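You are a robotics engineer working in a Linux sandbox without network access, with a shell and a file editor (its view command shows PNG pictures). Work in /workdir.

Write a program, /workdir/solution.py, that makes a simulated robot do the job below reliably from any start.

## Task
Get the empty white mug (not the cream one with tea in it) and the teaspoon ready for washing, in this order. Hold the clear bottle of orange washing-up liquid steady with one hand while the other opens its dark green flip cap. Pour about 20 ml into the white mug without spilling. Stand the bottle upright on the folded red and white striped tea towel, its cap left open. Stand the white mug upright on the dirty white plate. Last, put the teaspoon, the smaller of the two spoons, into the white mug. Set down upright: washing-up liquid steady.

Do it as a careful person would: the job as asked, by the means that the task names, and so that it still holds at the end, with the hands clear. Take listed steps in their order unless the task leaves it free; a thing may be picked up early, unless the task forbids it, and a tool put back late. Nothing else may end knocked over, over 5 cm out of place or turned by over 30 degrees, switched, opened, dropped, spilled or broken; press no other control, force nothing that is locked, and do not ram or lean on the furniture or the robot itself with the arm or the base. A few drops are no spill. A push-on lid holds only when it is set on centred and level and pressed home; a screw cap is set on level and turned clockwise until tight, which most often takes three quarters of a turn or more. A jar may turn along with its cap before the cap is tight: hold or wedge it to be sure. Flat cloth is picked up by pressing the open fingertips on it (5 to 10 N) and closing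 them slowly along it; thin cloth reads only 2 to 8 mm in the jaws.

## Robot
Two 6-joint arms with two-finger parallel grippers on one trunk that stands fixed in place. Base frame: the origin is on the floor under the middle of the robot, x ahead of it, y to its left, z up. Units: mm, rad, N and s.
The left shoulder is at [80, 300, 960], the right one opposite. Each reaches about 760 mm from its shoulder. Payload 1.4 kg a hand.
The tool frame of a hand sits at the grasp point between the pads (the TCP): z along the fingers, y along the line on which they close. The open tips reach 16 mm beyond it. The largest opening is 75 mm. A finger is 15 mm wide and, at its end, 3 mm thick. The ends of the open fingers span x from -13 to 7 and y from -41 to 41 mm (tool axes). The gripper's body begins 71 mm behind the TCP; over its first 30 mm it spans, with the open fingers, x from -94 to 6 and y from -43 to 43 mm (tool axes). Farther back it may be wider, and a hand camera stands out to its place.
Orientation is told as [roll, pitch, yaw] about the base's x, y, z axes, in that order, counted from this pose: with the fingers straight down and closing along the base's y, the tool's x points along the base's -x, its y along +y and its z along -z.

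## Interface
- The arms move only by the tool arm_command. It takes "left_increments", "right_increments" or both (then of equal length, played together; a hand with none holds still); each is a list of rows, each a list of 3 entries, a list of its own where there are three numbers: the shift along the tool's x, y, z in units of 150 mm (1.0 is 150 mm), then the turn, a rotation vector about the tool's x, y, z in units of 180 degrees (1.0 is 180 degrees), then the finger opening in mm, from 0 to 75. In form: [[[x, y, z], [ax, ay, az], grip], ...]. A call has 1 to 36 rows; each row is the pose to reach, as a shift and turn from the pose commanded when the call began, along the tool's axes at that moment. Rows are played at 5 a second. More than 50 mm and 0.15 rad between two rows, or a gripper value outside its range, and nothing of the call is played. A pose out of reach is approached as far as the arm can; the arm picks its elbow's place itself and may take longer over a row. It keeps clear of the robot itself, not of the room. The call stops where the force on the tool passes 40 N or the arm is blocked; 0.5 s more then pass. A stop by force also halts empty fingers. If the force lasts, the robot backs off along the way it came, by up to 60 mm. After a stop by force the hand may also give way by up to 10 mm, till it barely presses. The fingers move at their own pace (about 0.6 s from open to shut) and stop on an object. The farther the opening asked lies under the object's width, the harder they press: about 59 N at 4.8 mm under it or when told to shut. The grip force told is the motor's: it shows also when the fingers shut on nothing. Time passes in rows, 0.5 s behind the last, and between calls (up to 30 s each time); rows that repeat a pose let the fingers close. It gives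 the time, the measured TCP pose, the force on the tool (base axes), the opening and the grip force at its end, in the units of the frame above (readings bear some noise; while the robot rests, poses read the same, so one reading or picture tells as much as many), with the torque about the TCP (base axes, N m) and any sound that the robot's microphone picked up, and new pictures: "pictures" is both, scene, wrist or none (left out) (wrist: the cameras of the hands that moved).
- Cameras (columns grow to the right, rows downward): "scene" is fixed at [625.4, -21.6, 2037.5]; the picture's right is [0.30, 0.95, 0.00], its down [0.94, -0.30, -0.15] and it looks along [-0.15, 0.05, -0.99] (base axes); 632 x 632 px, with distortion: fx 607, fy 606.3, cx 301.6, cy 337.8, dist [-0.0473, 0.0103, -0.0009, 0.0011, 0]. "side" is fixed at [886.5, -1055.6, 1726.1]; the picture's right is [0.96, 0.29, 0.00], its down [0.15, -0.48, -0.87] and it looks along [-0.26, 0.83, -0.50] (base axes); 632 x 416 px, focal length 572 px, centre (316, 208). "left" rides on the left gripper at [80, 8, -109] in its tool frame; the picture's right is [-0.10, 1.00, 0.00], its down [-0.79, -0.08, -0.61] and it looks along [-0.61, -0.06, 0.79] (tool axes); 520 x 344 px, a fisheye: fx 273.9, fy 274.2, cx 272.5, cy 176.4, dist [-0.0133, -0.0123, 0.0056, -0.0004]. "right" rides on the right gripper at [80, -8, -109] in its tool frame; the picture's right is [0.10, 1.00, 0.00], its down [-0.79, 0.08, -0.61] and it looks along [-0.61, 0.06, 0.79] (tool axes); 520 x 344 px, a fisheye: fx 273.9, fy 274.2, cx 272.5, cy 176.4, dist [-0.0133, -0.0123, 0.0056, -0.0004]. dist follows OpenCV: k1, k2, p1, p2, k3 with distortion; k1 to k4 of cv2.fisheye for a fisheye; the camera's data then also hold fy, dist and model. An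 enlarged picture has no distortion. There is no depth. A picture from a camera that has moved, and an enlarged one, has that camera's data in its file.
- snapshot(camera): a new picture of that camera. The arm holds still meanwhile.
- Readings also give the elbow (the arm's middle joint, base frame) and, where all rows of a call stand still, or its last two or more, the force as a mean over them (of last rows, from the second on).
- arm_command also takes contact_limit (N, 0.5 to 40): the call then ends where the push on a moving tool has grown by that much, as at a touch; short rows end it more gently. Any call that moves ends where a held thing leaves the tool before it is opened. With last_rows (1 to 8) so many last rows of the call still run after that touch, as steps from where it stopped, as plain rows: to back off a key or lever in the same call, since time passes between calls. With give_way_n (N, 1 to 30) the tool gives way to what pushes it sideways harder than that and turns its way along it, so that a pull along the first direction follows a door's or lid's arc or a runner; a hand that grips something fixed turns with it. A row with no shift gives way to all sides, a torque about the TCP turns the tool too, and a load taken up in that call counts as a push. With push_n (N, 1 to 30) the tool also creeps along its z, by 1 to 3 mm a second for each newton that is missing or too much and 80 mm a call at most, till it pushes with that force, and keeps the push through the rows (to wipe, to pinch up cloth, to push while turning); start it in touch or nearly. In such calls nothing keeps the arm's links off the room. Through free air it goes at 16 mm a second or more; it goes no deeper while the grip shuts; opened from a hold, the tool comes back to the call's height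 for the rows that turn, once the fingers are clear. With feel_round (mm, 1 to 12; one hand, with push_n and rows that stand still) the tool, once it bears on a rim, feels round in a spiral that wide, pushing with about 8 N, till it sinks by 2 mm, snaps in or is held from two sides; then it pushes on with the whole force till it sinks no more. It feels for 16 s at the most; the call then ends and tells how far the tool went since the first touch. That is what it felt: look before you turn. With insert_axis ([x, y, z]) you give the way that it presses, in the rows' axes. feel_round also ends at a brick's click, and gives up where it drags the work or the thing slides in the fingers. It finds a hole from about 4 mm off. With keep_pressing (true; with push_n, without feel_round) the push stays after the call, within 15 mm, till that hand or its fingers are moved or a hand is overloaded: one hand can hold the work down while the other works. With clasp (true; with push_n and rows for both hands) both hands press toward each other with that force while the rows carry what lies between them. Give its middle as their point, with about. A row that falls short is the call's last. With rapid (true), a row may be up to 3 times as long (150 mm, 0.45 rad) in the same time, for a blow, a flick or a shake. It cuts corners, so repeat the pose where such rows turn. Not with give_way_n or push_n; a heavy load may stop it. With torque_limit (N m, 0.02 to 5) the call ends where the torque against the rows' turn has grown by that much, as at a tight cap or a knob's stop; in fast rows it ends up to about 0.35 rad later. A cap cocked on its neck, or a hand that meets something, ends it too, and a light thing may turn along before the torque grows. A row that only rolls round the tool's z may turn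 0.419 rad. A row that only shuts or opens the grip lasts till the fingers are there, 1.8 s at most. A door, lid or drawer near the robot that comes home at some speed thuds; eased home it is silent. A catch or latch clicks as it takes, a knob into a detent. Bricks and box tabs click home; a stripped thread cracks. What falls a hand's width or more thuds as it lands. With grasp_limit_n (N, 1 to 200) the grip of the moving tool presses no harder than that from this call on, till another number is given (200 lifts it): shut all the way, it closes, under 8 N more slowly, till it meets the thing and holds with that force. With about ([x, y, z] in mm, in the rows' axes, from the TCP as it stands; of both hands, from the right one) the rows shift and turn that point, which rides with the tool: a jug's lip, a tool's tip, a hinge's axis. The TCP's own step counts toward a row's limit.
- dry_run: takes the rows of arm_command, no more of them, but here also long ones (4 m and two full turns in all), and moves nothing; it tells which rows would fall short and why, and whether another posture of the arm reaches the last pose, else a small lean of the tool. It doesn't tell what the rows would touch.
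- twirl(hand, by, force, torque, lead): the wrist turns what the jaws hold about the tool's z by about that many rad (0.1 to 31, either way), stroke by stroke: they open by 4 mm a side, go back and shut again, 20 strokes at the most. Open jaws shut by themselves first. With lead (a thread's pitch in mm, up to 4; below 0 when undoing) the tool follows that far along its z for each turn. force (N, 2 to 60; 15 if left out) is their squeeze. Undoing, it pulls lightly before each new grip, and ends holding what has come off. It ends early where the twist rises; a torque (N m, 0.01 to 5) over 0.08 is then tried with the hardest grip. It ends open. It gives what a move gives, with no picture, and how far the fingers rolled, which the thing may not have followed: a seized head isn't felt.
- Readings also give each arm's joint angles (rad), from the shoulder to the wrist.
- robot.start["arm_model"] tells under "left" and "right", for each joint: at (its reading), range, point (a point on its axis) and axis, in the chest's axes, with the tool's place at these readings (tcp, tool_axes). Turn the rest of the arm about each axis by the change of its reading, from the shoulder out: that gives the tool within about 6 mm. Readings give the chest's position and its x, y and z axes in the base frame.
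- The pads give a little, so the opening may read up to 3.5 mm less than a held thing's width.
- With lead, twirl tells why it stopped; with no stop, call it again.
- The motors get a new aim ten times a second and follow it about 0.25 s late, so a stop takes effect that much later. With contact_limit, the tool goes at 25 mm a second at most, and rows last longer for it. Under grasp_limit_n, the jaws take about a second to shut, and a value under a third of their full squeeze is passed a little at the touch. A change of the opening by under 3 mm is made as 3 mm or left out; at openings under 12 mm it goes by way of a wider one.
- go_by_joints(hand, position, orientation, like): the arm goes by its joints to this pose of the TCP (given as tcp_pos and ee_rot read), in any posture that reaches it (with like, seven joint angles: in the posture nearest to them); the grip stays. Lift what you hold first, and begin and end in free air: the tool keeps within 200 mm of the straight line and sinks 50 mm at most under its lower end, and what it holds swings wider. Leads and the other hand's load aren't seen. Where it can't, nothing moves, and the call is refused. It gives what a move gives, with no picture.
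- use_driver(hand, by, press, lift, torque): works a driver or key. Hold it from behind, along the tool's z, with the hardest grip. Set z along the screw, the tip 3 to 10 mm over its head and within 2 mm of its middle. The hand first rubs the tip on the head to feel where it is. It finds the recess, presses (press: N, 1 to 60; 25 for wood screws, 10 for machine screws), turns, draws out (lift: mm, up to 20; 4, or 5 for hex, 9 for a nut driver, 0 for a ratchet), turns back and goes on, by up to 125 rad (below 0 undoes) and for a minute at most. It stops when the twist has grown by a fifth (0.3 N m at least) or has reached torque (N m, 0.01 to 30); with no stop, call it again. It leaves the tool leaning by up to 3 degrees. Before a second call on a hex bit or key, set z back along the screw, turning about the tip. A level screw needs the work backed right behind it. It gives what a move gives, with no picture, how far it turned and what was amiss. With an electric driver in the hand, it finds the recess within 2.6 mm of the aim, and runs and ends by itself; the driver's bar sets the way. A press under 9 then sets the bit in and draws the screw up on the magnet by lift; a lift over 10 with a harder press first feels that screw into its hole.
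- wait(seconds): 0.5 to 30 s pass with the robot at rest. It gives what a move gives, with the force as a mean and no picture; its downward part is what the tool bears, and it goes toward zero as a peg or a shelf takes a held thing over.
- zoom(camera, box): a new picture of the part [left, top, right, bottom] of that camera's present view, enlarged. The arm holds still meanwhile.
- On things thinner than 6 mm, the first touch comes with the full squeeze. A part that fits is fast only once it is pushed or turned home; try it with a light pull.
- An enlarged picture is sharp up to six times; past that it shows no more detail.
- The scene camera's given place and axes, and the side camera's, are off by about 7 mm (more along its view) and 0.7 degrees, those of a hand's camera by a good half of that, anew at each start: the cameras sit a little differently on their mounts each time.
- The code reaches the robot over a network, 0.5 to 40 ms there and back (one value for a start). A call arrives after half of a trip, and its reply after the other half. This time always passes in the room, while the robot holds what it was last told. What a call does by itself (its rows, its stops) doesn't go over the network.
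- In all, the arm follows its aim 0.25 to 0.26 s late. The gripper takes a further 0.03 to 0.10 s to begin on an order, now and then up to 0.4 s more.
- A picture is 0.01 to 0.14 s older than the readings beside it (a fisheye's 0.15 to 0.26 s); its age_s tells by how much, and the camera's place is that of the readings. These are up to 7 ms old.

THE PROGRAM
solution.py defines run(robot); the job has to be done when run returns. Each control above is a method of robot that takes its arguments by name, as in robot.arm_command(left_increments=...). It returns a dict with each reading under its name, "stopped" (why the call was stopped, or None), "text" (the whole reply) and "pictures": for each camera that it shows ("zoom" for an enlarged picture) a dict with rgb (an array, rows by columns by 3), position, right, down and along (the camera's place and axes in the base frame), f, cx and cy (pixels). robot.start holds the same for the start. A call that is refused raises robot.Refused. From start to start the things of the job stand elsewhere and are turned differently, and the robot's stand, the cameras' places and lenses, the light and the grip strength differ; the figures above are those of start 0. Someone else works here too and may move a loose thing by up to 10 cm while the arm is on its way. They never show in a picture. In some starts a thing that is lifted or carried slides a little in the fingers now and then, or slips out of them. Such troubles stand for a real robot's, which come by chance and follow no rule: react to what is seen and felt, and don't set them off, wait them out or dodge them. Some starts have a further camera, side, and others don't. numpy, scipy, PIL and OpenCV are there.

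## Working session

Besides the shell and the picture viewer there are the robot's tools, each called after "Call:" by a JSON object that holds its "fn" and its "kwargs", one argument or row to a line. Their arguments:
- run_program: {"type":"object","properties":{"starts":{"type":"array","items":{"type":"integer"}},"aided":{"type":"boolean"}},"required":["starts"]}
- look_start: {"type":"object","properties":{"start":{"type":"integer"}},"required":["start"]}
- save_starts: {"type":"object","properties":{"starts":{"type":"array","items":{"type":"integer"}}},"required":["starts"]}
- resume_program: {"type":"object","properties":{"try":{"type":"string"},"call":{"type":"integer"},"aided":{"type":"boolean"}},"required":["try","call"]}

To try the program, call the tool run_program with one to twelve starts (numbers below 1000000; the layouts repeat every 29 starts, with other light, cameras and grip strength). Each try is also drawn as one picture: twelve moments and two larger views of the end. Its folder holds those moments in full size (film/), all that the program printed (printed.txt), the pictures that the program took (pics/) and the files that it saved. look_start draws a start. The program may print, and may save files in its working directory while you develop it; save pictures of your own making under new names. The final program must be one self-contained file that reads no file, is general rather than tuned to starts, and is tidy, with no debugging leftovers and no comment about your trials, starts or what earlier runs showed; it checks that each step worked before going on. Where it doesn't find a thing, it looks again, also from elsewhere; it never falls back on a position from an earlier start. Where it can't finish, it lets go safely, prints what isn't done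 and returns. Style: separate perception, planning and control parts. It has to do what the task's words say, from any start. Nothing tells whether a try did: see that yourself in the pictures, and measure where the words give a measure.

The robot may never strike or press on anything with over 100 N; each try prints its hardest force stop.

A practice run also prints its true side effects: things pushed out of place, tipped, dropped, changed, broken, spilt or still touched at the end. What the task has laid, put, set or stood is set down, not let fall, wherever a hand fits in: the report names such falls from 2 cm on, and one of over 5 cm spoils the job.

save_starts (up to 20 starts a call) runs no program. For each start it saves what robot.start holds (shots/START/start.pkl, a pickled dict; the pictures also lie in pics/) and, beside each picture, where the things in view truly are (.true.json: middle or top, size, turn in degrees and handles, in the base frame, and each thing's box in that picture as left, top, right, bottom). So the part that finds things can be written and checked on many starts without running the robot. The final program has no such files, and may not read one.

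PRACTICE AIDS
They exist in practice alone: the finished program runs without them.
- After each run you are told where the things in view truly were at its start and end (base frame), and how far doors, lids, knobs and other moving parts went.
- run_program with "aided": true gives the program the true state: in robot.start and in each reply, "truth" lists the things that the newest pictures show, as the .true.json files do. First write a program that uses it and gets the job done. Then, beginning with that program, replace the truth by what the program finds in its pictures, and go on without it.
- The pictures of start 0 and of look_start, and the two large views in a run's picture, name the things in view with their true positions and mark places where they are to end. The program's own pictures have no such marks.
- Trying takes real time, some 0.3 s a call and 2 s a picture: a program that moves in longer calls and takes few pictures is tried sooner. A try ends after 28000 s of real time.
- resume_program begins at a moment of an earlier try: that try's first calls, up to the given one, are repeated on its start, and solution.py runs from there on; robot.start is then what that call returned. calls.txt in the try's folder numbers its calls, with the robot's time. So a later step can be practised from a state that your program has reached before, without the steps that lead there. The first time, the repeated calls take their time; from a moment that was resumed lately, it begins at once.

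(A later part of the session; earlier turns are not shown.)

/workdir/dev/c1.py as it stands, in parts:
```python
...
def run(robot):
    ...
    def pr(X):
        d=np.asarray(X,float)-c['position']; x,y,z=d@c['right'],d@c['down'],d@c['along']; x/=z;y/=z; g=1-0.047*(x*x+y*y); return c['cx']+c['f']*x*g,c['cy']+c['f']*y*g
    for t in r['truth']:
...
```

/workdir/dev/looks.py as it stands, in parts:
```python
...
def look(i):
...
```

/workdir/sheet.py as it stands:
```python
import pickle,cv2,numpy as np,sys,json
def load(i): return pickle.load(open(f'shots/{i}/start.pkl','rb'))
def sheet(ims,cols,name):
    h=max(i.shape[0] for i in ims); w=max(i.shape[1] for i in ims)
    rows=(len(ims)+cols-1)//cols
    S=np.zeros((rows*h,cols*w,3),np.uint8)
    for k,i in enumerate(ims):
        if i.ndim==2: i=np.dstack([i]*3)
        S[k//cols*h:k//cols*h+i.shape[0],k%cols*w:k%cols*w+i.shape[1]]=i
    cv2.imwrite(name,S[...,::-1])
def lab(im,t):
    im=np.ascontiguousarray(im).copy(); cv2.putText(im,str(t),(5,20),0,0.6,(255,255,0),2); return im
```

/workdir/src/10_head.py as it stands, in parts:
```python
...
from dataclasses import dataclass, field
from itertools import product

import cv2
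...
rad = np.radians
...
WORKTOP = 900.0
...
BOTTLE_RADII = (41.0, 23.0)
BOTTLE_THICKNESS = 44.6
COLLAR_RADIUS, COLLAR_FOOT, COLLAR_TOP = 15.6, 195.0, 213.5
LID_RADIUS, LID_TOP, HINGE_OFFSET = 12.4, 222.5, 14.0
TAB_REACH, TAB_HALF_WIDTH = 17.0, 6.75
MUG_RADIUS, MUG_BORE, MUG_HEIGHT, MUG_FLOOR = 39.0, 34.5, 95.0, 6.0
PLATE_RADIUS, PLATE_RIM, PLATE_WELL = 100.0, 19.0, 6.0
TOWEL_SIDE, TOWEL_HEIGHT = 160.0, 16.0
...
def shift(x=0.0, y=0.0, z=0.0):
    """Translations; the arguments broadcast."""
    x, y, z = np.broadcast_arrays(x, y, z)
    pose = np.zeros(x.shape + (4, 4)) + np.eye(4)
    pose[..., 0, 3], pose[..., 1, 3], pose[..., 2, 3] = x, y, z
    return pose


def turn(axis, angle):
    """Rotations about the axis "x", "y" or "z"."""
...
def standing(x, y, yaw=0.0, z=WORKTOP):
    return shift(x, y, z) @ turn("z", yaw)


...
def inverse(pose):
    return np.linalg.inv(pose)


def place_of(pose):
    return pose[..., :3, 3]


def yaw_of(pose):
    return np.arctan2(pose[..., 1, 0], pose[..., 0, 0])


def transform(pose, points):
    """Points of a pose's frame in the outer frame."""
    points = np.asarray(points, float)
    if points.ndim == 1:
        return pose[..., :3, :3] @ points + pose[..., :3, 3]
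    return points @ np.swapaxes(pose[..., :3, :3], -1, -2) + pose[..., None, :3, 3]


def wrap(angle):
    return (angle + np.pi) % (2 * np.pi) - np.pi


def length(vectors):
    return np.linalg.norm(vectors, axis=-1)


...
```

View /workdir/view/a.png

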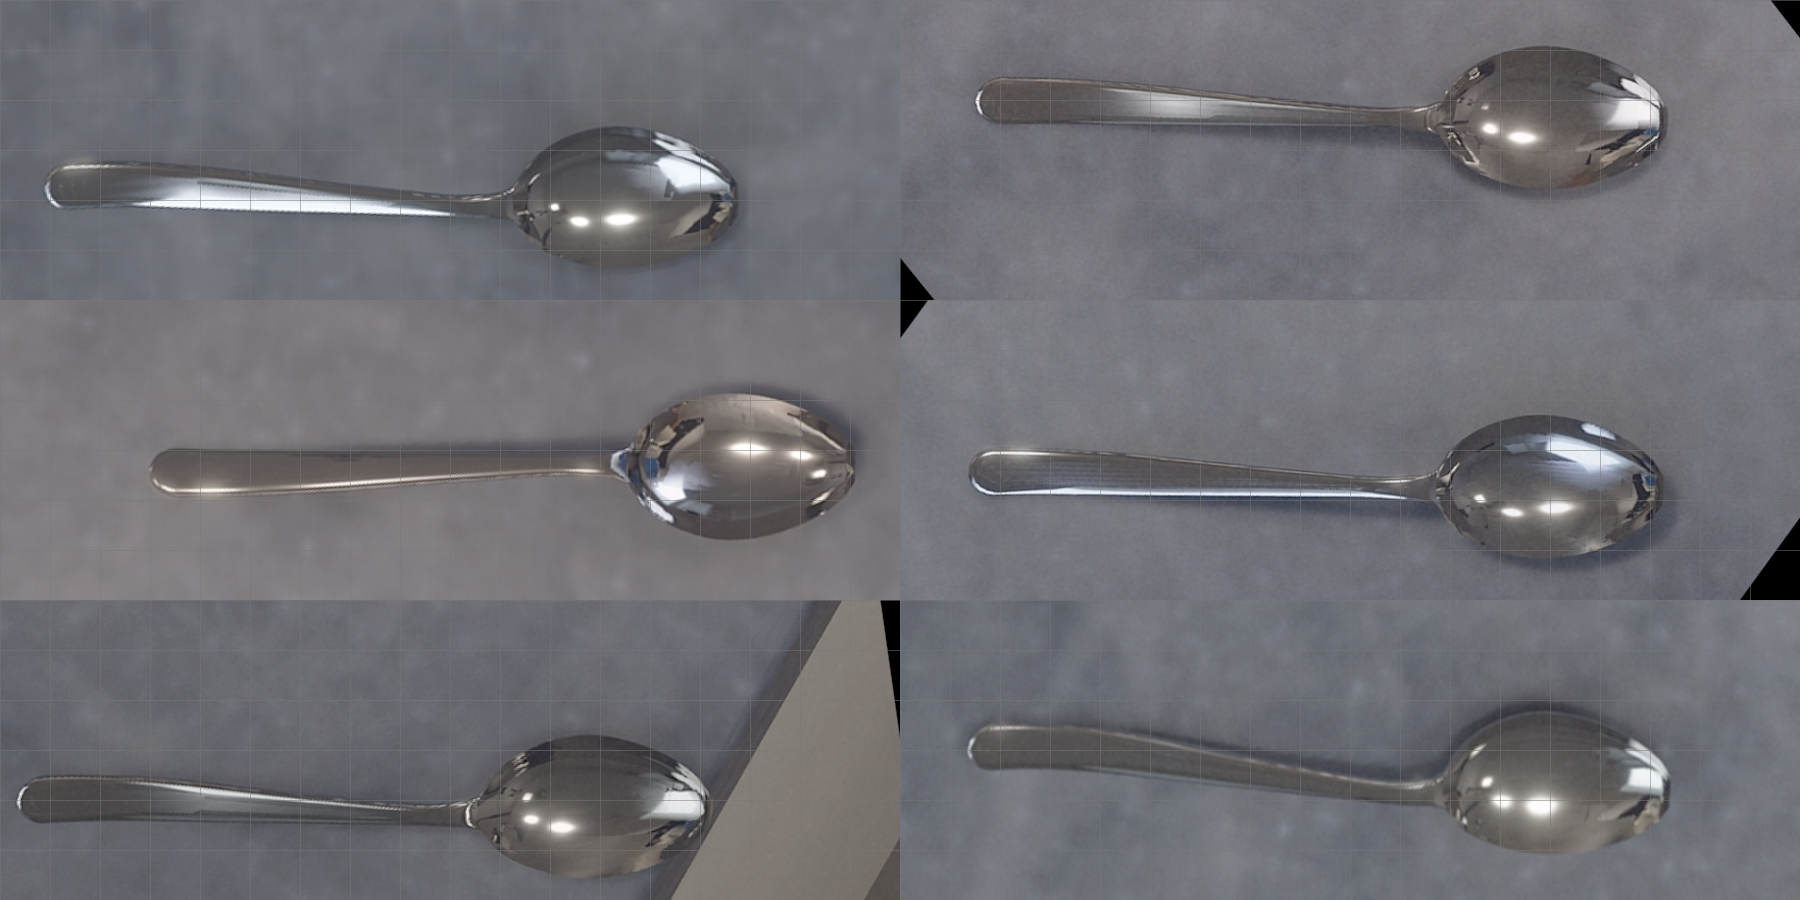

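```bash
cd /workdir; cat > src/20_perception.py <<'E'
# ======================================================================================
# Perception: finding the things in pictures
# ======================================================================================

CELL = 2.0
GRID = np.stack(np.meshgrid(np.arange(-200, 1000, CELL), np.arange(-950, 950, CELL), indexing="ij"), -1)


def camera_pose(picture):
    pose = shift(*picture["position"])
    pose[:3, :3] = np.transpose([picture["right"], picture["down"], picture["along"]])
    return pose


def look_up(image, pixels):
    """Interpolated values of an image at pixels [..., (column, row)]."""
    maps = np.ascontiguousarray(pixels.reshape(-1, *pixels.shape[-2:]), np.float32)
    values = cv2.remap(image, maps, None, cv2.INTER_LINEAR, borderMode=cv2.BORDER_REPLICATE)
    return values.reshape(pixels.shape[:-1] + image.shape[2:])


def blur(image, sigma):
    return cv2.GaussianBlur(np.asarray(image, np.float32), (0, 0), sigma)


def gradients(image):
    return [cv2.Sobel(image, cv2.CV_32F, *order) / 8 for order in ((1, 0), (0, 1))]


def disc(radius):
    return cv2.getStructuringElement(cv2.MORPH_ELLIPSE, (2 * int(radius / CELL) + 1,) * 2)


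def brightness(colour):
    return colour.mean(-1)


def tealness(colour):
    return colour[..., 1] - colour[..., 0] - abs(colour[..., 1] - colour[..., 2])


def redness(colour):
    return colour[..., 0] - colour[..., 1:].max(-1)


def warmth(colour):
    return colour[..., 0] - colour[..., 2]


class View:
    """A picture, in logarithmic colours, with the camera that took it."""

    def __init__(self, picture, camera=None):
        self.picture = picture
        self.camera = camera_pose(picture) if camera is None else camera
        self.colour = np.log(picture["rgb"].astype(np.float32) + 12)
        self.size = np.array(self.colour.shape[1::-1])

    def project(self, points):
        x, y, z = np.moveaxis((points - place_of(self.camera)) @ self.camera[:3, :3], -1, 0)
        model, k = self.picture.get("model"), self.picture.get("dist")
        if model == "fisheye":
            off_axis = np.hypot(x, y) + 1e-9
            angle = np.arctan2(off_axis, z)
            gain = angle * np.polyval([*k[::-1], 1], angle ** 2) / off_axis
            x, y = x * gain, y * gain
        else:
            x, y = x / np.maximum(z, 1), y / np.maximum(z, 1)
            if k is not None:
                square = np.minimum(x * x + y * y, 2)
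                gain = 1 + k[0] * square + k[1] * square ** 2 + 2 * k[2] * y + 2 * k[3] * x
                x, y = x * gain + k[3] * square, y * gain + k[2] * square
        return np.stack([self.picture["cx"] + self.picture["f"] * x,
                         self.picture["cy"] + self.picture.get("fy", self.picture["f"]) * y], -1)

    def scale(self, point):
        """Pixels per mm at a point."""
        return self.picture["f"] / length(point - place_of(self.camera))

    def shows(self, points):
        pixels = self.project(points)
        return ((pixels > 1) & (pixels < self.size - 2)).all(-1)

    def colours(self, points):
        return look_up(self.colour, self.project(points))

    def box(self, point, radius):
        """The part of the picture to enlarge for a look at a point's surroundings."""
        half = np.clip(radius * self.scale(point), self.size[0] / 12, self.size[1] / 2 - 1)
        centre = np.clip(self.project(point), half, self.size - half)
        return [int(value) for value in (*(centre - half), *(centre + half))]

    @cached_property
    def edges(self):
        """Each pixel's edge direction as a doubled angle, of length up to one."""
        across, down = gradients(blur(self.colour, 1.0))
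        field = np.dstack([(down ** 2 - across ** 2).sum(-1), -2 * (across * down).sum(-1)])
        return field / ((across ** 2 + down ** 2).sum(-1, keepdims=True) + 0.035 ** 2)

    def agreement(self, outline, poses, tolerance=1.0):
        """How well an outline [n, 2, 3] lies on the picture's edges (up to one) at each of the poses."""
        start, end = (self.project(transform(poses, outline[:, i])) for i in (0, 1))
        field = look_up(np.pad(blur(self.edges, tolerance)[1:-1, 1:-1], ((1, 1), (1, 1), (0, 0))), (start + end) / 2)
        dx, dy = np.moveaxis(end - start, -1, 0)
        return ((field[..., 0] * (dx * dx - dy * dy) + field[..., 1] * 2 * dx * dy) / (dx * dx + dy * dy + 1e-6)).mean(-1)

    def fit(self, outline, pose, spread):
        """Shift and turn a thing, within spread (x, y, z, yaw), onto the edges. Gives pose and agreement."""
        random, moves, spread = np.random.default_rng(0), np.zeros((1, 4)), np.array(spread, float)
        tolerance = self.scale(place_of(pose)) * spread[:3].max() / 12
        for count, shrink in [(3000, 0.3)] + [(500, 0.6)] * 8:
            moves = np.vstack([moves, random.choice(moves, count) + spread * random.uniform(-1, 1, (count, 4))])
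            poses = shift(*moves[:, :3].T) @ pose @ turn("z", moves[:, 3])
            ranking = np.argsort(-self.agreement(outline, poses, max(tolerance, 1.0)))
            moves, spread, tolerance = moves[ranking[:25]], spread * shrink, tolerance * 0.65
        return poses[ranking[0]], float(self.agreement(outline, poses[ranking[0]]))


# --- Outlines: short strokes along the edges that a thing shows, in its own frame


def ring(radius, height, count=48):
    angles = np.linspace(0, 2 * np.pi, count, endpoint=False)
    wide, narrow = np.broadcast_to(radius, 2)
    return np.stack([wide * np.cos(angles), narrow * np.sin(angles), np.full(count, float(height))], -1)


def strokes(corners, count, closed=True):
    corners = np.array([*corners, corners[0]] if closed else corners, float)
    along = np.concatenate([[0], np.cumsum(length(np.diff(corners, axis=0)))])
    points = np.stack([np.interp(np.linspace(0, along[-1], count + 1), along, axis) for axis in corners.T], -1)
    return np.stack([points[:-1], points[1:]], 1)


def silhouette(view, pose, points, count):
    """The outline of a convex body."""
    pixels = view.project(transform(pose, points)).astype(np.float32)
    return strokes(points[cv2.convexHull(pixels, returnPoints=False).ravel()], count)


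def hinged(angle):
    """The lid's motion in the bottle's frame."""
    return shift(0, HINGE_OFFSET, COLLAR_TOP) @ turn("x", -angle) @ shift(0, -HINGE_OFFSET, -COLLAR_TOP)


def lid_outline(view, bottle, angle):
    lid = np.vstack([ring(LID_RADIUS, COLLAR_TOP), ring(LID_RADIUS, LID_TOP - 1.5)])
    tab = [(x * TAB_HALF_WIDTH, y, LID_TOP) for x, y in ((-1, -8), (-1, -TAB_REACH), (1, -TAB_REACH), (1, -8))]
    return np.vstack([silhouette(view, bottle, transform(hinged(angle), lid), 24),
                      strokes(transform(hinged(angle), tab), 20)])


def bottle_outline(view, bottle, lid_angle):
    """The bottle as seen from above."""
    body = np.vstack([ring(BOTTLE_RADII, height) for height in (4, BOTTLE_SHOULDER)])
    collar = np.vstack([ring(COLLAR_RADIUS + 1.5, COLLAR_FOOT), ring(COLLAR_RADIUS, COLLAR_TOP)])
    return np.vstack([silhouette(view, bottle, body, 36), silhouette(view, bottle, collar, 24),
                      lid_outline(view, bottle, lid_angle)])


def collar_outline(view, bottle):
    """The side of the cap's collar that faces the camera."""
    eye = transform(inverse(bottle), place_of(view.camera))
    facing = turn("z", np.arctan2(eye[1], eye[0]) - rad(82.5))
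    foot, top = (transform(facing, ring(COLLAR_RADIUS, height)[:23]) for height in (COLLAR_FOOT + 1, COLLAR_TOP))
    return strokes(np.vstack([foot, top[::-1]]), 90)


def rim_outline():
    return np.vstack([strokes(ring(radius, MUG_HEIGHT - 1.5), 48) for radius in (MUG_RADIUS, MUG_BORE)])


def spoon_corners():
    side = np.array([(-70, 1.5, 2), (-67, 4.4, 2), (-45, 4.4, 4), (-20, 3.6, 8), (8, 2.2, 12), (18, 2.3, 12),
                     (23, 3.6, 11), (28, 9.6, 10), (36, 13.5, 10), (45, 14.5, 10), (55, 12.8, 10), (64, 8.5, 10),
                     (70, 2.5, 10)])
    return np.vstack([side, side[::-1] * [1, -1, 1]])


# --- The search of the whole worktop


def cells(points):
    """Where points lie in the grid, as (column, row)."""
    return ((points[..., :2] - GRID[0, 0]) / CELL)[..., ::-1]


def grid_points(height):
    return np.dstack([GRID, np.full(GRID.shape[:2], WORKTOP + height)])


def stencil(corners, yaw=0.0):
    """A shape drawn to the grid's scale, weighted by its perimeter."""
    pixels = transform(turn("z", yaw), corners)[:, 1::-1] / CELL
    half = int(length(pixels).max()) + 2
    fine = cv2.fillPoly(np.zeros((8 * half + 4,) * 2, np.float32), [np.int32((pixels + half + 0.5) * 4)], 1.0)
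    shape = cv2.resize(fine, (2 * half + 1,) * 2, interpolation=cv2.INTER_AREA)
    return shape / cv2.arcLength(np.float32(pixels), True)


def match_map(feature, stencils, softness=0.05):
    """For each cell, the share of the best stencil's border along which the feature falls outward."""
    across, down = gradients(blur(feature, 0.7))
    size = np.hypot(across, down) + softness
    outflow = -gradients(across / size)[0] - gradients(down / size)[1]
    scores = np.array([cv2.filter2D(outflow, -1, shape) for shape in stencils])
    return scores.max(0), scores.argmax(0)


def peaks(scores, count):
    """The best cells within the arms' range, at least 30 mm apart."""
    in_range = np.hypot(GRID[..., 0] - 60, abs(GRID[..., 1]) - 300) < 900
    rows, columns = np.nonzero((scores == cv2.dilate(scores, disc(30))) & in_range)
    best = np.argsort(-scores[rows, columns])[:count]
    return list(zip(rows[best], columns[best]))


def find_plate(view):
    scores, _ = match_map(brightness(view.colours(grid_points(PLATE_RIM))), [stencil(ring(PLATE_RADIUS, 0))])
    cell = peaks(scores, 1)[0]
    return view.fit(strokes(ring(PLATE_RADIUS - 0.5, PLATE_RIM - 1), 96), standing(*GRID[cell]), (5, 5, 0, 0))[0], scores[cell]


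def find_towel(view):
    red = np.uint8(redness(view.colours(grid_points(TOWEL_HEIGHT - 3))) > 0.45)
    cloth = cv2.morphologyEx(red, cv2.MORPH_CLOSE, disc(14)).astype(np.float32)
    yaws = np.arange(0, np.pi / 2, rad(5))
    square = transform(turn("z", np.pi / 4), ring(TOWEL_SIDE / np.sqrt(2), 0, 4))
    stencils = [stencil(square, yaw) for yaw in yaws]
    scores, best = match_map(cloth, stencils)
    cover = np.max([cv2.filter2D(cloth, -1, shape / shape.sum()) for shape in stencils], 0)
    cell = peaks(scores / 4 + cover, 1)[0]
    return standing(*GRID[cell], yaws[best[cell]]), cover[cell]


def spot_cap(view):
    teal = tealness(view.colours(grid_points(COLLAR_TOP)))
    scores = cv2.filter2D(teal.clip(0, 0.3), -1, disc(14) / disc(14).sum())
    cell = peaks(scores, 1)[0]
    return standing(*GRID[cell]), scores[cell]


def spot_mug(view, plate):
    """The ring of a mug's size whose rim and inner wall are most nearly as white as the plate's rim."""
    white = np.median(view.colours(transform(plate, ring(PLATE_RADIUS - 9, PLATE_RIM - 3))), 0)
    inside = np.pad(stencil(ring(MUG_BORE - 1, 0)), 3)
    scores, _ = match_map(brightness(view.colours(grid_points(MUG_HEIGHT))), [stencil(ring(MUG_RADIUS, 0))])
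    ranked = []
    for cell in peaks(scores, 8):
        mug = standing(*GRID[cell])
        rim, wall = (view.colours(transform(mug, ring(radius, MUG_HEIGHT))) - white for radius in (36.5, 20))
        tint = abs(np.median(warmth(rim))) + max(-np.percentile(brightness(wall), 25) - 0.6, 0) / 2
        ranked.append((mug, scores[cell] - 4 * tint))
    return max(ranked, key=lambda entry: entry[1])


def spot_spoons(view, count):
    """The likeliest places of a teaspoon: a shape of its size that stands out from its background."""
    colour = view.colours(grid_points(8))
    background = cv2.medianBlur(np.uint8(colour * 45), 35) / np.float32(45)
    contrast = colour - background
    feature = np.minimum(abs(brightness(contrast)) + 2 * abs(warmth(contrast)), 0.45)
    yaws = np.arange(0, 2 * np.pi, rad(4))
    scores, best = match_map(feature, [stencil(spoon_corners(), yaw) for yaw in yaws])
    return [(standing(*GRID[cell], yaws[best[cell]]), scores[cell]) for cell in peaks(scores, count)]


# --- Close looks


def measure_bottle(view, guess, lid_angle):
    guess = view.fit(bottle_outline(view, guess, lid_angle)[36:60], guess, (8, 8, 0, 0))[0]
    turned = guess @ turn("z", np.arange(0, 2 * np.pi, rad(4)))
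    guess = max(turned, key=lambda pose: view.agreement(bottle_outline(view, pose, lid_angle), pose, 3.0))
    return view.fit(bottle_outline(view, guess, lid_angle), guess, (2, 2, 0, 0.1))


def measure_mug(view, guess):
    mug, score = view.fit(rim_outline(), guess, (8, 8, 0, 0))
    turned = mug @ turn("z", np.arange(0, 2 * np.pi, rad(3)))
    sides = np.vstack([strokes([(44, y, 82), (56, y, 84), (68, y, 78)], 8, closed=False) for y in (-6.5, 6.5)])
    top, left, right = (brightness(view.colours(transform(turned, sides[:8, 0] * [1, y, 1]))) for y in (0, -2, 2))
    standing_out = np.minimum(top - left, 0.4).mean(-1) + np.minimum(top - right, 0.4).mean(-1)
    return turned[np.argmax(view.agreement(sides, turned, 2.0) + standing_out)], score


def measure_spoon(view, guess, spread=(10, 10, 0, 0.12)):
    return view.fit(strokes(spoon_corners(), 130), guess, spread)
E
python3 - <<'E'
import re
s=open('/workdir/src/10_head.py').read()
s=s.replace("from itertools import product\n","from functools import cached_property\nfrom itertools import product\n")
s=s.replace("BOTTLE_THICKNESS = 44.6","BOTTLE_THICKNESS, BOTTLE_SHOULDER = 44.6, 150.0")
open('/workdir/src/10_head.py','w').write(s)
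E
cat > dev/t_scene.py <<'E'
import time,sys
exec(open('src/10_head.py').read()); exec(open('src/20_perception.py').read())
from dev.looks import look
from sheet import *
np.set_printoptions(precision=2,suppress=True,linewidth=200)
def e(p,t,yaw=None):
    s='(%4.0f %4.0f'%tuple(place_of(p)[:2]-t[:2])
    if yaw: s+=' %4.0f'%np.degrees(wrap((yaw_of(p)-t[2])*yaw)/yaw)
    return s+')'
def draw(v,o,p):
    im=v.picture['rgb'].copy()
    for a,b in zip(v.project(transform(p,o[:,0])),v.project(transform(p,o[:,1]))): cv2.circle(im,tuple(np.int32((a+b)/2+.5)),1,(0,255,0),-1)
    return im
ims={'b':[],'m':[],'s':[]}
for i in range(20):
    d=look(i); T=d['T']; v=View(d['scene']); t0=time.time()
    p,ps=find_plate(v); t,ts=find_towel(v); c,cs=spot_cap(v); m,ms=spot_mug(v,p); S=spot_spoons(v,3)
    zb=View(d['washing-up liquid bottle']); b,bs=measure_bottle(zb,c,0); ims['b'].append(draw(zb,bottle_outline(zb,b,0),b))
    zm=View(d['mug']); m2,m2s=measure_mug(zm,m); ims['m'].append(draw(zm,rim_outline(),m2))
    k=int(np.argmin([length(place_of(s)[:2]-T['spoon'][:2]) for s,_ in S]))
    zs=View(d['teaspoon']); s,ss=measure_spoon(zs,S[k][0]); ims['s'].append(draw(zs,strokes(spoon_corners(),130),s))
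    print(f"{i:2d} pl{e(p,T['plate'])}{ps:.2f} to{e(t,T['towel'],4)}{ts:.2f} bo{e(b,T['bottle'],1)}{cs:.2f} {bs:.2f} mug{e(m2,T['mug'],1)}{ms:.2f} {m2s:.2f} sp{k}{e(s,T['spoon'],1)}",np.array([x[1] for x in S]),f"{ss:.2f} {time.time()-t0:.1f}s")
sheet(ims['b'][:6]+ims['m'][:3]+ims['s'][3:6],3,'view/a.png')
E
PYTHONPATH=$PYTHONPATH:. python3 dev/t_scene.py
```

```text
 0 pl(  13   -3)0.79 to(  13   -1    2)0.94 bo(  11   -2   -4)0.10 0.60 mug(  14   -4    1)0.61 0.54 sp0(  16   -4   -0) [0.55 0.49 0.49] 0.66 3.9s
 1 pl(  13   -7)0.83 to(  13   -5    0)0.93 bo(  10   -7    6)0.16 0.50 mug(   9   -6   -1)0.49 0.52 sp0(  11   -7    0) [0.56 0.53 0.46] 0.68 3.9s
 2 pl(   7    6)0.80 to(   4    6    0)0.94 bo(   4    4    5)0.10 0.55 mug(   1    8   -2)0.52 0.43 sp0(   8    5    1) [0.6  0.48 0.47] 0.64 4.0s
 3 pl(  10    4)0.76 to(  13    5    0)0.96 bo(  11    5    8)0.06 0.52 mug(-488  155 -167)0.39 0.00 sp0(  13   -0   -1) [0.63 0.47 0.45] 0.68 3.9s
 4 pl(  35    5)0.85 to(  33    7    1)0.94 bo(  29    5   -2)0.20 0.42 mug(  31    3    1)0.58 0.55 sp1(  36    9    1) [0.51 0.46 0.46] 0.55 3.7s
 5 pl(  -5   13)0.82 to( -10   13    0)0.92 bo(  -9   10    0)0.08 0.62 mug( -13   13    4)0.58 0.52 sp0(  -3   16    1) [0.6  0.49 0.46] 0.61 4.0s
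 6 pl(   7   -1)0.77 to(   5    1   -1)0.95 bo(   4   -1  -14)0.14 0.52 mug(   2    1   -3)0.32 0.51 sp0(   8   -4    1) [0.55 0.5  0.47] 0.68 3.9s
 7 pl(  10   -3)0.78 to(   4   -4    1)0.91 bo(  11   -4   -0)0.19 0.50 mug(   6   -5   -1)0.70 0.49 sp0(  15    1    1) [0.57 0.47 0.46] 0.65 3.9s
 8 pl( -11    3)0.84 to( -13    2   -1)0.92 bo( -10    4 -169)0.20 0.52 mug(  -9    4    0)0.62 0.41 sp0( -13    3   -1) [0.58 0.56 0.51] 0.65 4.0s
 9 pl(  12  -17)0.84 to(  12  -16    0)0.96 bo(  10  -12   -1)0.22 0.45 mug(  10  -12   -1)0.48 0.43 sp0(   8  -17   -0) [0.51 0.5  0.5 ] 0.65 3.9s
10 pl(   9   -6)0.85 to(   8   -6   -1)0.94 bo(  10   -2    1)0.08 0.50 mug(  10   -5   -2)0.59 0.50 sp0(   6   -5   -0) [0.55 0.47 0.46] 0.58 3.7s
11 pl(  -8   -3)0.82 to(  -6    0    0)0.95 bo(  -7   -2    1)0.17 0.39 mug(  -3    2    2)0.44 0.44 sp0(  -8   -2    1) [0.5  0.48 0.48] 0.63 3.8s
12 pl(   3   -6)0.82 to(   4    0    0)0.95 bo(  -1   -3  -10)0.21 0.45 mug(   0    2   -1)0.46 0.48 sp0(   5   -5    2) [0.51 0.47 0.46] 0.65 3.9s
13 pl(  10    0)0.72 to(   7   -4    0)0.93 bo(  13   -2   -8)0.07 0.51 mug(  13   -2    3)0.45 0.56 sp0(   7    2   -0) [0.54 0.44 0.44] 0.74 3.9s
14 pl(   0    8)0.79 to(  -1    6   -2)0.86 bo(   2    9 -173)0.15 0.50 mug(   1    5   -2)0.63 0.59 sp0(  -1    7   -1) [0.52 0.51 0.49] 0.66 3.8s
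15 pl(  -5  -11)0.67 to( -10  -11    0)0.91 bo(  -8  -14   -6)0.13 0.60 mug( 384  287  -16)0.35 0.00 sp0(  -3   -9    0) [0.58 0.5  0.49] 0.62 3.9s
16 pl(  -1    1)0.79 to(  -3    4   -2)0.94 bo(   0    0   -8)0.05 0.54 mug(  -1    0    2)0.58 0.50 sp0(   2    2    0) [0.61 0.5  0.45] 0.78 4.1s
17 pl(  14  -10)0.80 to(  17  -15   -2)0.91 bo(  17  -10   -1)0.07 0.57 mug(  21  -15   -2)0.70 0.72 sp0(  13   -9    0) [0.56 0.45 0.44] 0.72 4.1s
18 pl(  -1   -0)0.82 to(  -3   -2    1)0.93 bo(   1   -6    0)0.15 0.62 mug(   3   -5   -1)0.56 0.58 sp0(  -2   -0   -1) [0.59 0.54 0.45] 0.63 4.0s
19 pl( -10  -18)0.82 to( -12  -16   -1)0.95 bo(  -9  -12    1)0.13 0.52 mug( -10  -15   -1)0.56 0.50 sp0( -10  -25    1) [0.53 0.53 0.5 ] 0.55 4.0s
```

View /workdir/view/a.png

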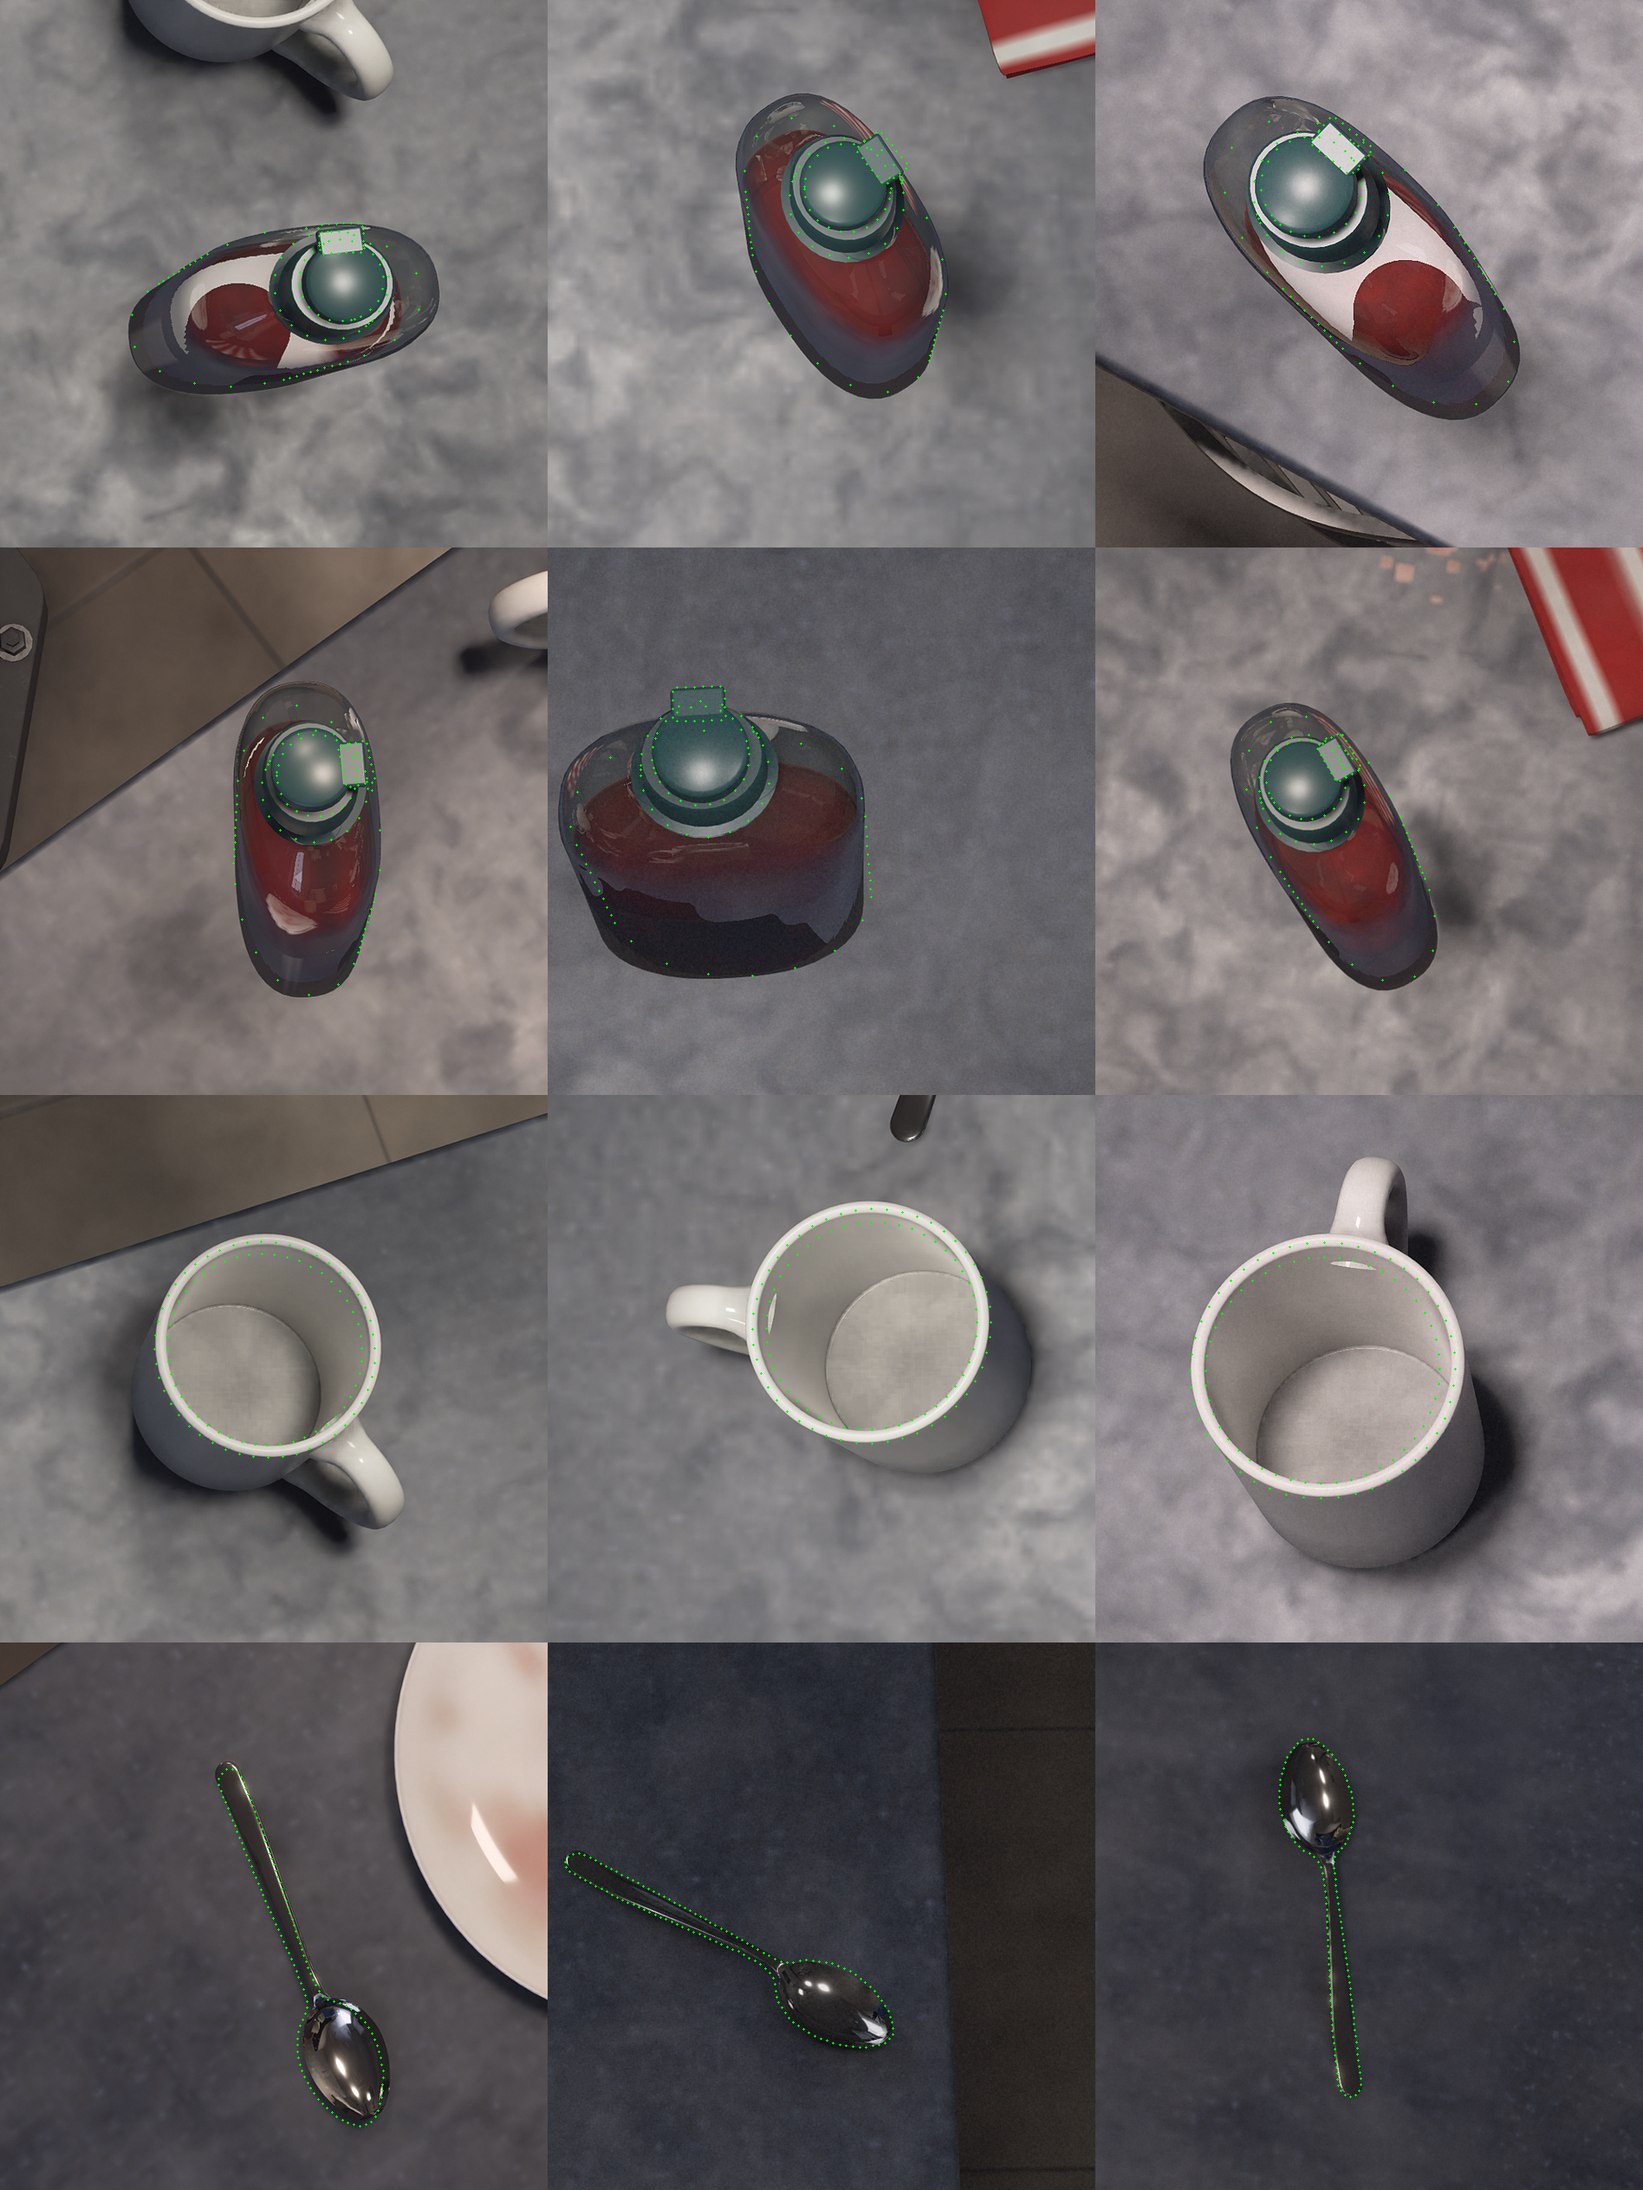

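```bash
cd /workdir; python3 - <<'E'
s=open('src/20_perception.py').read()
s=s.replace('''        self.size = np.array(self.colour.shape[1::-1])
''','''        self.size = np.array(self.colour.shape[1::-1])
        self.softened = {}
''')
s=s.replace('''        start, end = (self.project(transform(poses, outline[:, i])) for i in (0, 1))
        field = look_up(np.pad(blur(self.edges, tolerance)[1:-1, 1:-1], ((1, 1), (1, 1), (0, 0))), (start + end) / 2)
        dx, dy = np.moveaxis(end - start, -1, 0)
        return ((field[..., 0] * (dx * dx - dy * dy) + field[..., 1] * 2 * dx * dy) / (dx * dx + dy * dy + 1e-6)).mean(-1)
''','''        if tolerance not in self.softened:
            self.softened[tolerance] = blur(self.edges, tolerance)
        start, end = (self.project(transform(poses, outline[:, i])) for i in (0, 1))
        edges = look_up(self.softened[tolerance], (start + end) / 2, cv2.BORDER_CONSTANT)
        dx, dy = np.moveaxis(end - start, -1, 0)
        alike = (edges[..., 0] * (dx * dx - dy * dy) + edges[..., 1] * 2 * dx * dy) / (dx * dx + dy * dy + 1e-6)
        return alike.mean(-1)
''')
s=s.replace("def look_up(image, pixels):","def look_up(image, pixels, border=cv2.BORDER_REPLICATE):").replace("borderMode=cv2.BORDER_REPLICATE","borderMode=border")
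s=s.replace('''def strokes(corners, count, closed=True):
    corners = np.array([*corners, corners[0]] if closed else corners, float)
    along = np.concatenate([[0], np.cumsum(length(np.diff(corners, axis=0)))])
''','''def strokes(corners, count, closed=True, drawn=np.asarray):
    """A chain of corners cut into strokes that are equally long as drawn."""
    corners = np.array([*corners, corners[0]] if closed else corners, float)
    along = np.concatenate([[0], np.cumsum(length(np.diff(drawn(corners), axis=0)))])
''')
s=s.replace('''    pixels = view.project(transform(pose, points)).astype(np.float32)
    return strokes(points[cv2.convexHull(pixels, returnPoints=False).ravel()], count)
''','''    def drawn(corners):
        return view.project(transform(pose, corners)).astype(np.float32)
    return strokes(points[cv2.convexHull(drawn(points), returnPoints=False).ravel()], count, drawn=drawn)
''')
open('src/20_perception.py','w').write(s)
E
cat > dev/t_geo.py <<'E'
exec(open('src/10_head.py').read()); exec(open('src/20_perception.py').read())
from dev.looks import look
from sheet import *
np.set_printoptions(precision=2,suppress=True,linewidth=200)
D=[look(i) for i in range(20)]
V=[View(d['washing-up liquid bottle']) for d in D]
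P=[]
for d,v in zip(D,V):
    c,_=spot_cap(View(d['scene'])); g=c@turn('z',d['T']['bottle'][2]); P.append(v.fit(bottle_outline(v,g,0)[36:],g,(8,8,0,0))[0])
def sring(a,b,h,n):
    r=ring(1,h); r[:,:2]=np.sign(r[:,:2])*abs(r[:,:2])**(2/n)*[a,b]; return r
def body(v,p,x): return silhouette(v,p,np.vstack([sring(x[0],x[1],4,x[2]),sring(x[0],x[1],x[3],x[2]),sring(x[4],x[5],x[6],x[2])]),60)
def collar(v,p,x): return np.vstack([silhouette(v,p,np.vstack([ring(x[0],x[1]),ring(x[2],213.5)]),30),strokes(ring(x[3],213.5),30)])
def lid(v,p,x): return np.vstack([silhouette(v,p,np.vstack([ring(x[0],213.5),ring(x[0],x[1])]),30),strokes([(a*x[2],y,x[5]) for a,y in ((-1,-x[3]),(-1,-x[4]),(1,-x[4]),(1,-x[3]))],24)])
X=[np.array([41,23,2.3,165,35,21,180.]),np.array([17.5,195,15.6,15.3]),np.array([12.4,221,6.75,9,17,222.5])]
S=[np.array([1,1,.2,6,2,1,6.]),np.array([.6,2,.4,.4]),np.array([.4,1,.4,.6,.6,1])]
F=[body,collar,lid]
rng=np.random.default_rng(0)
for it,tol in enumerate((4,3,2,1.5,1.)):
    for k in range(3):
        f=lambda x:np.mean([v.agreement(F[k](v,p,x),p,tol) for v,p in zip(V,P)])
        best=f(X[k])
        for j in range(160):
            x=X[k]+S[k]*rng.normal(size=len(X[k]))*(rng.random(len(X[k]))<.4)*tol/4; s=f(x)
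            if s>best: best,X[k]=s,x
        print(it,k,X[k],round(best,3))
    P=[v.fit(np.vstack([F[k](v,p,X[k]) for k in range(3)]),p,(2,2,0,.01))[0] for v,p in zip(V,P)]
ims=[]
for v,p in list(zip(V,P))[2:8]:
    im=v.picture['rgb'].copy(); o=np.vstack([F[k](v,p,X[k]) for k in range(3)])
    for a in v.project(transform(p,o.mean(1))): cv2.circle(im,tuple(np.int32(a+.5)),1,(0,255,0),-1)
    ims.append(im)
sheet(ims,3,'view/a.png')
V=[View(d['mug']) for d in D]; res={}
for ro,ri in ((39,34.5),(39,35.5),(39,36),(39.3,35.5),(39.5,35.5),(38.7,35.5),(39,35),(39.3,36)):
    o=np.vstack([strokes(ring(r,93.5),48) for r in (ro,ri)]); sc=[]
    for d,v in zip(D,V):
        sc.append(v.fit(o,standing(*d['T']['mug']),(36,20,0,0))[1])
    print(ro,ri,np.median(sc))
E
PYTHONPATH=$PYTHONPATH:. python3 dev/t_geo.py
```

```text
0 0 [ 41.66  22.16   2.3  160.41  37.13  21.   177.35] 0.423
0 1 [ 17.15 193.36  15.26  14.47] 0.476
0 2 [ 12.47 221.94   6.32   9.08  16.02 223.41] 0.44
1 0 [ 41.66  22.16   2.43 160.51  37.13  21.   177.35] 0.474
1 1 [ 17.99 194.6   15.28  14.89] 0.506
1 2 [ 12.39 221.93   6.27   8.95  16.02 222.76] 0.522
2 0 [ 41.46  22.1    2.51 162.57  36.57  20.47 177.66] 0.527
2 1 [ 18.24 194.85  15.35  15.1 ] 0.554
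2 2 [ 12.42 221.49   6.29   8.95  15.84 222.53] 0.616
3 0 [ 41.41  22.29   2.49 162.99  36.96  20.41 177.6 ] 0.555
3 1 [ 18.24 194.54  15.33  15.16] 0.582
3 2 [ 12.5  221.17   6.29   8.87  15.79 222.23] 0.671
4 0 [ 41.41  22.4    2.52 162.48  36.96  20.21 178.17] 0.589
4 1 [ 18.13 193.97  15.27  15.2 ] 0.609
4 2 [ 12.53 220.78   6.27   8.85  15.68 222.08] 0.725
39 34.5 0.5143465120506892
39 35.5 0.6029143501993549
39 36 0.6766870950769064
39.3 35.5 0.6249637228181204
39.5 35.5 0.660964992614284
38.7 35.5 0.6100839200280641
39 35 0.557770949424334
39.3 36 0.7591522620046187
```

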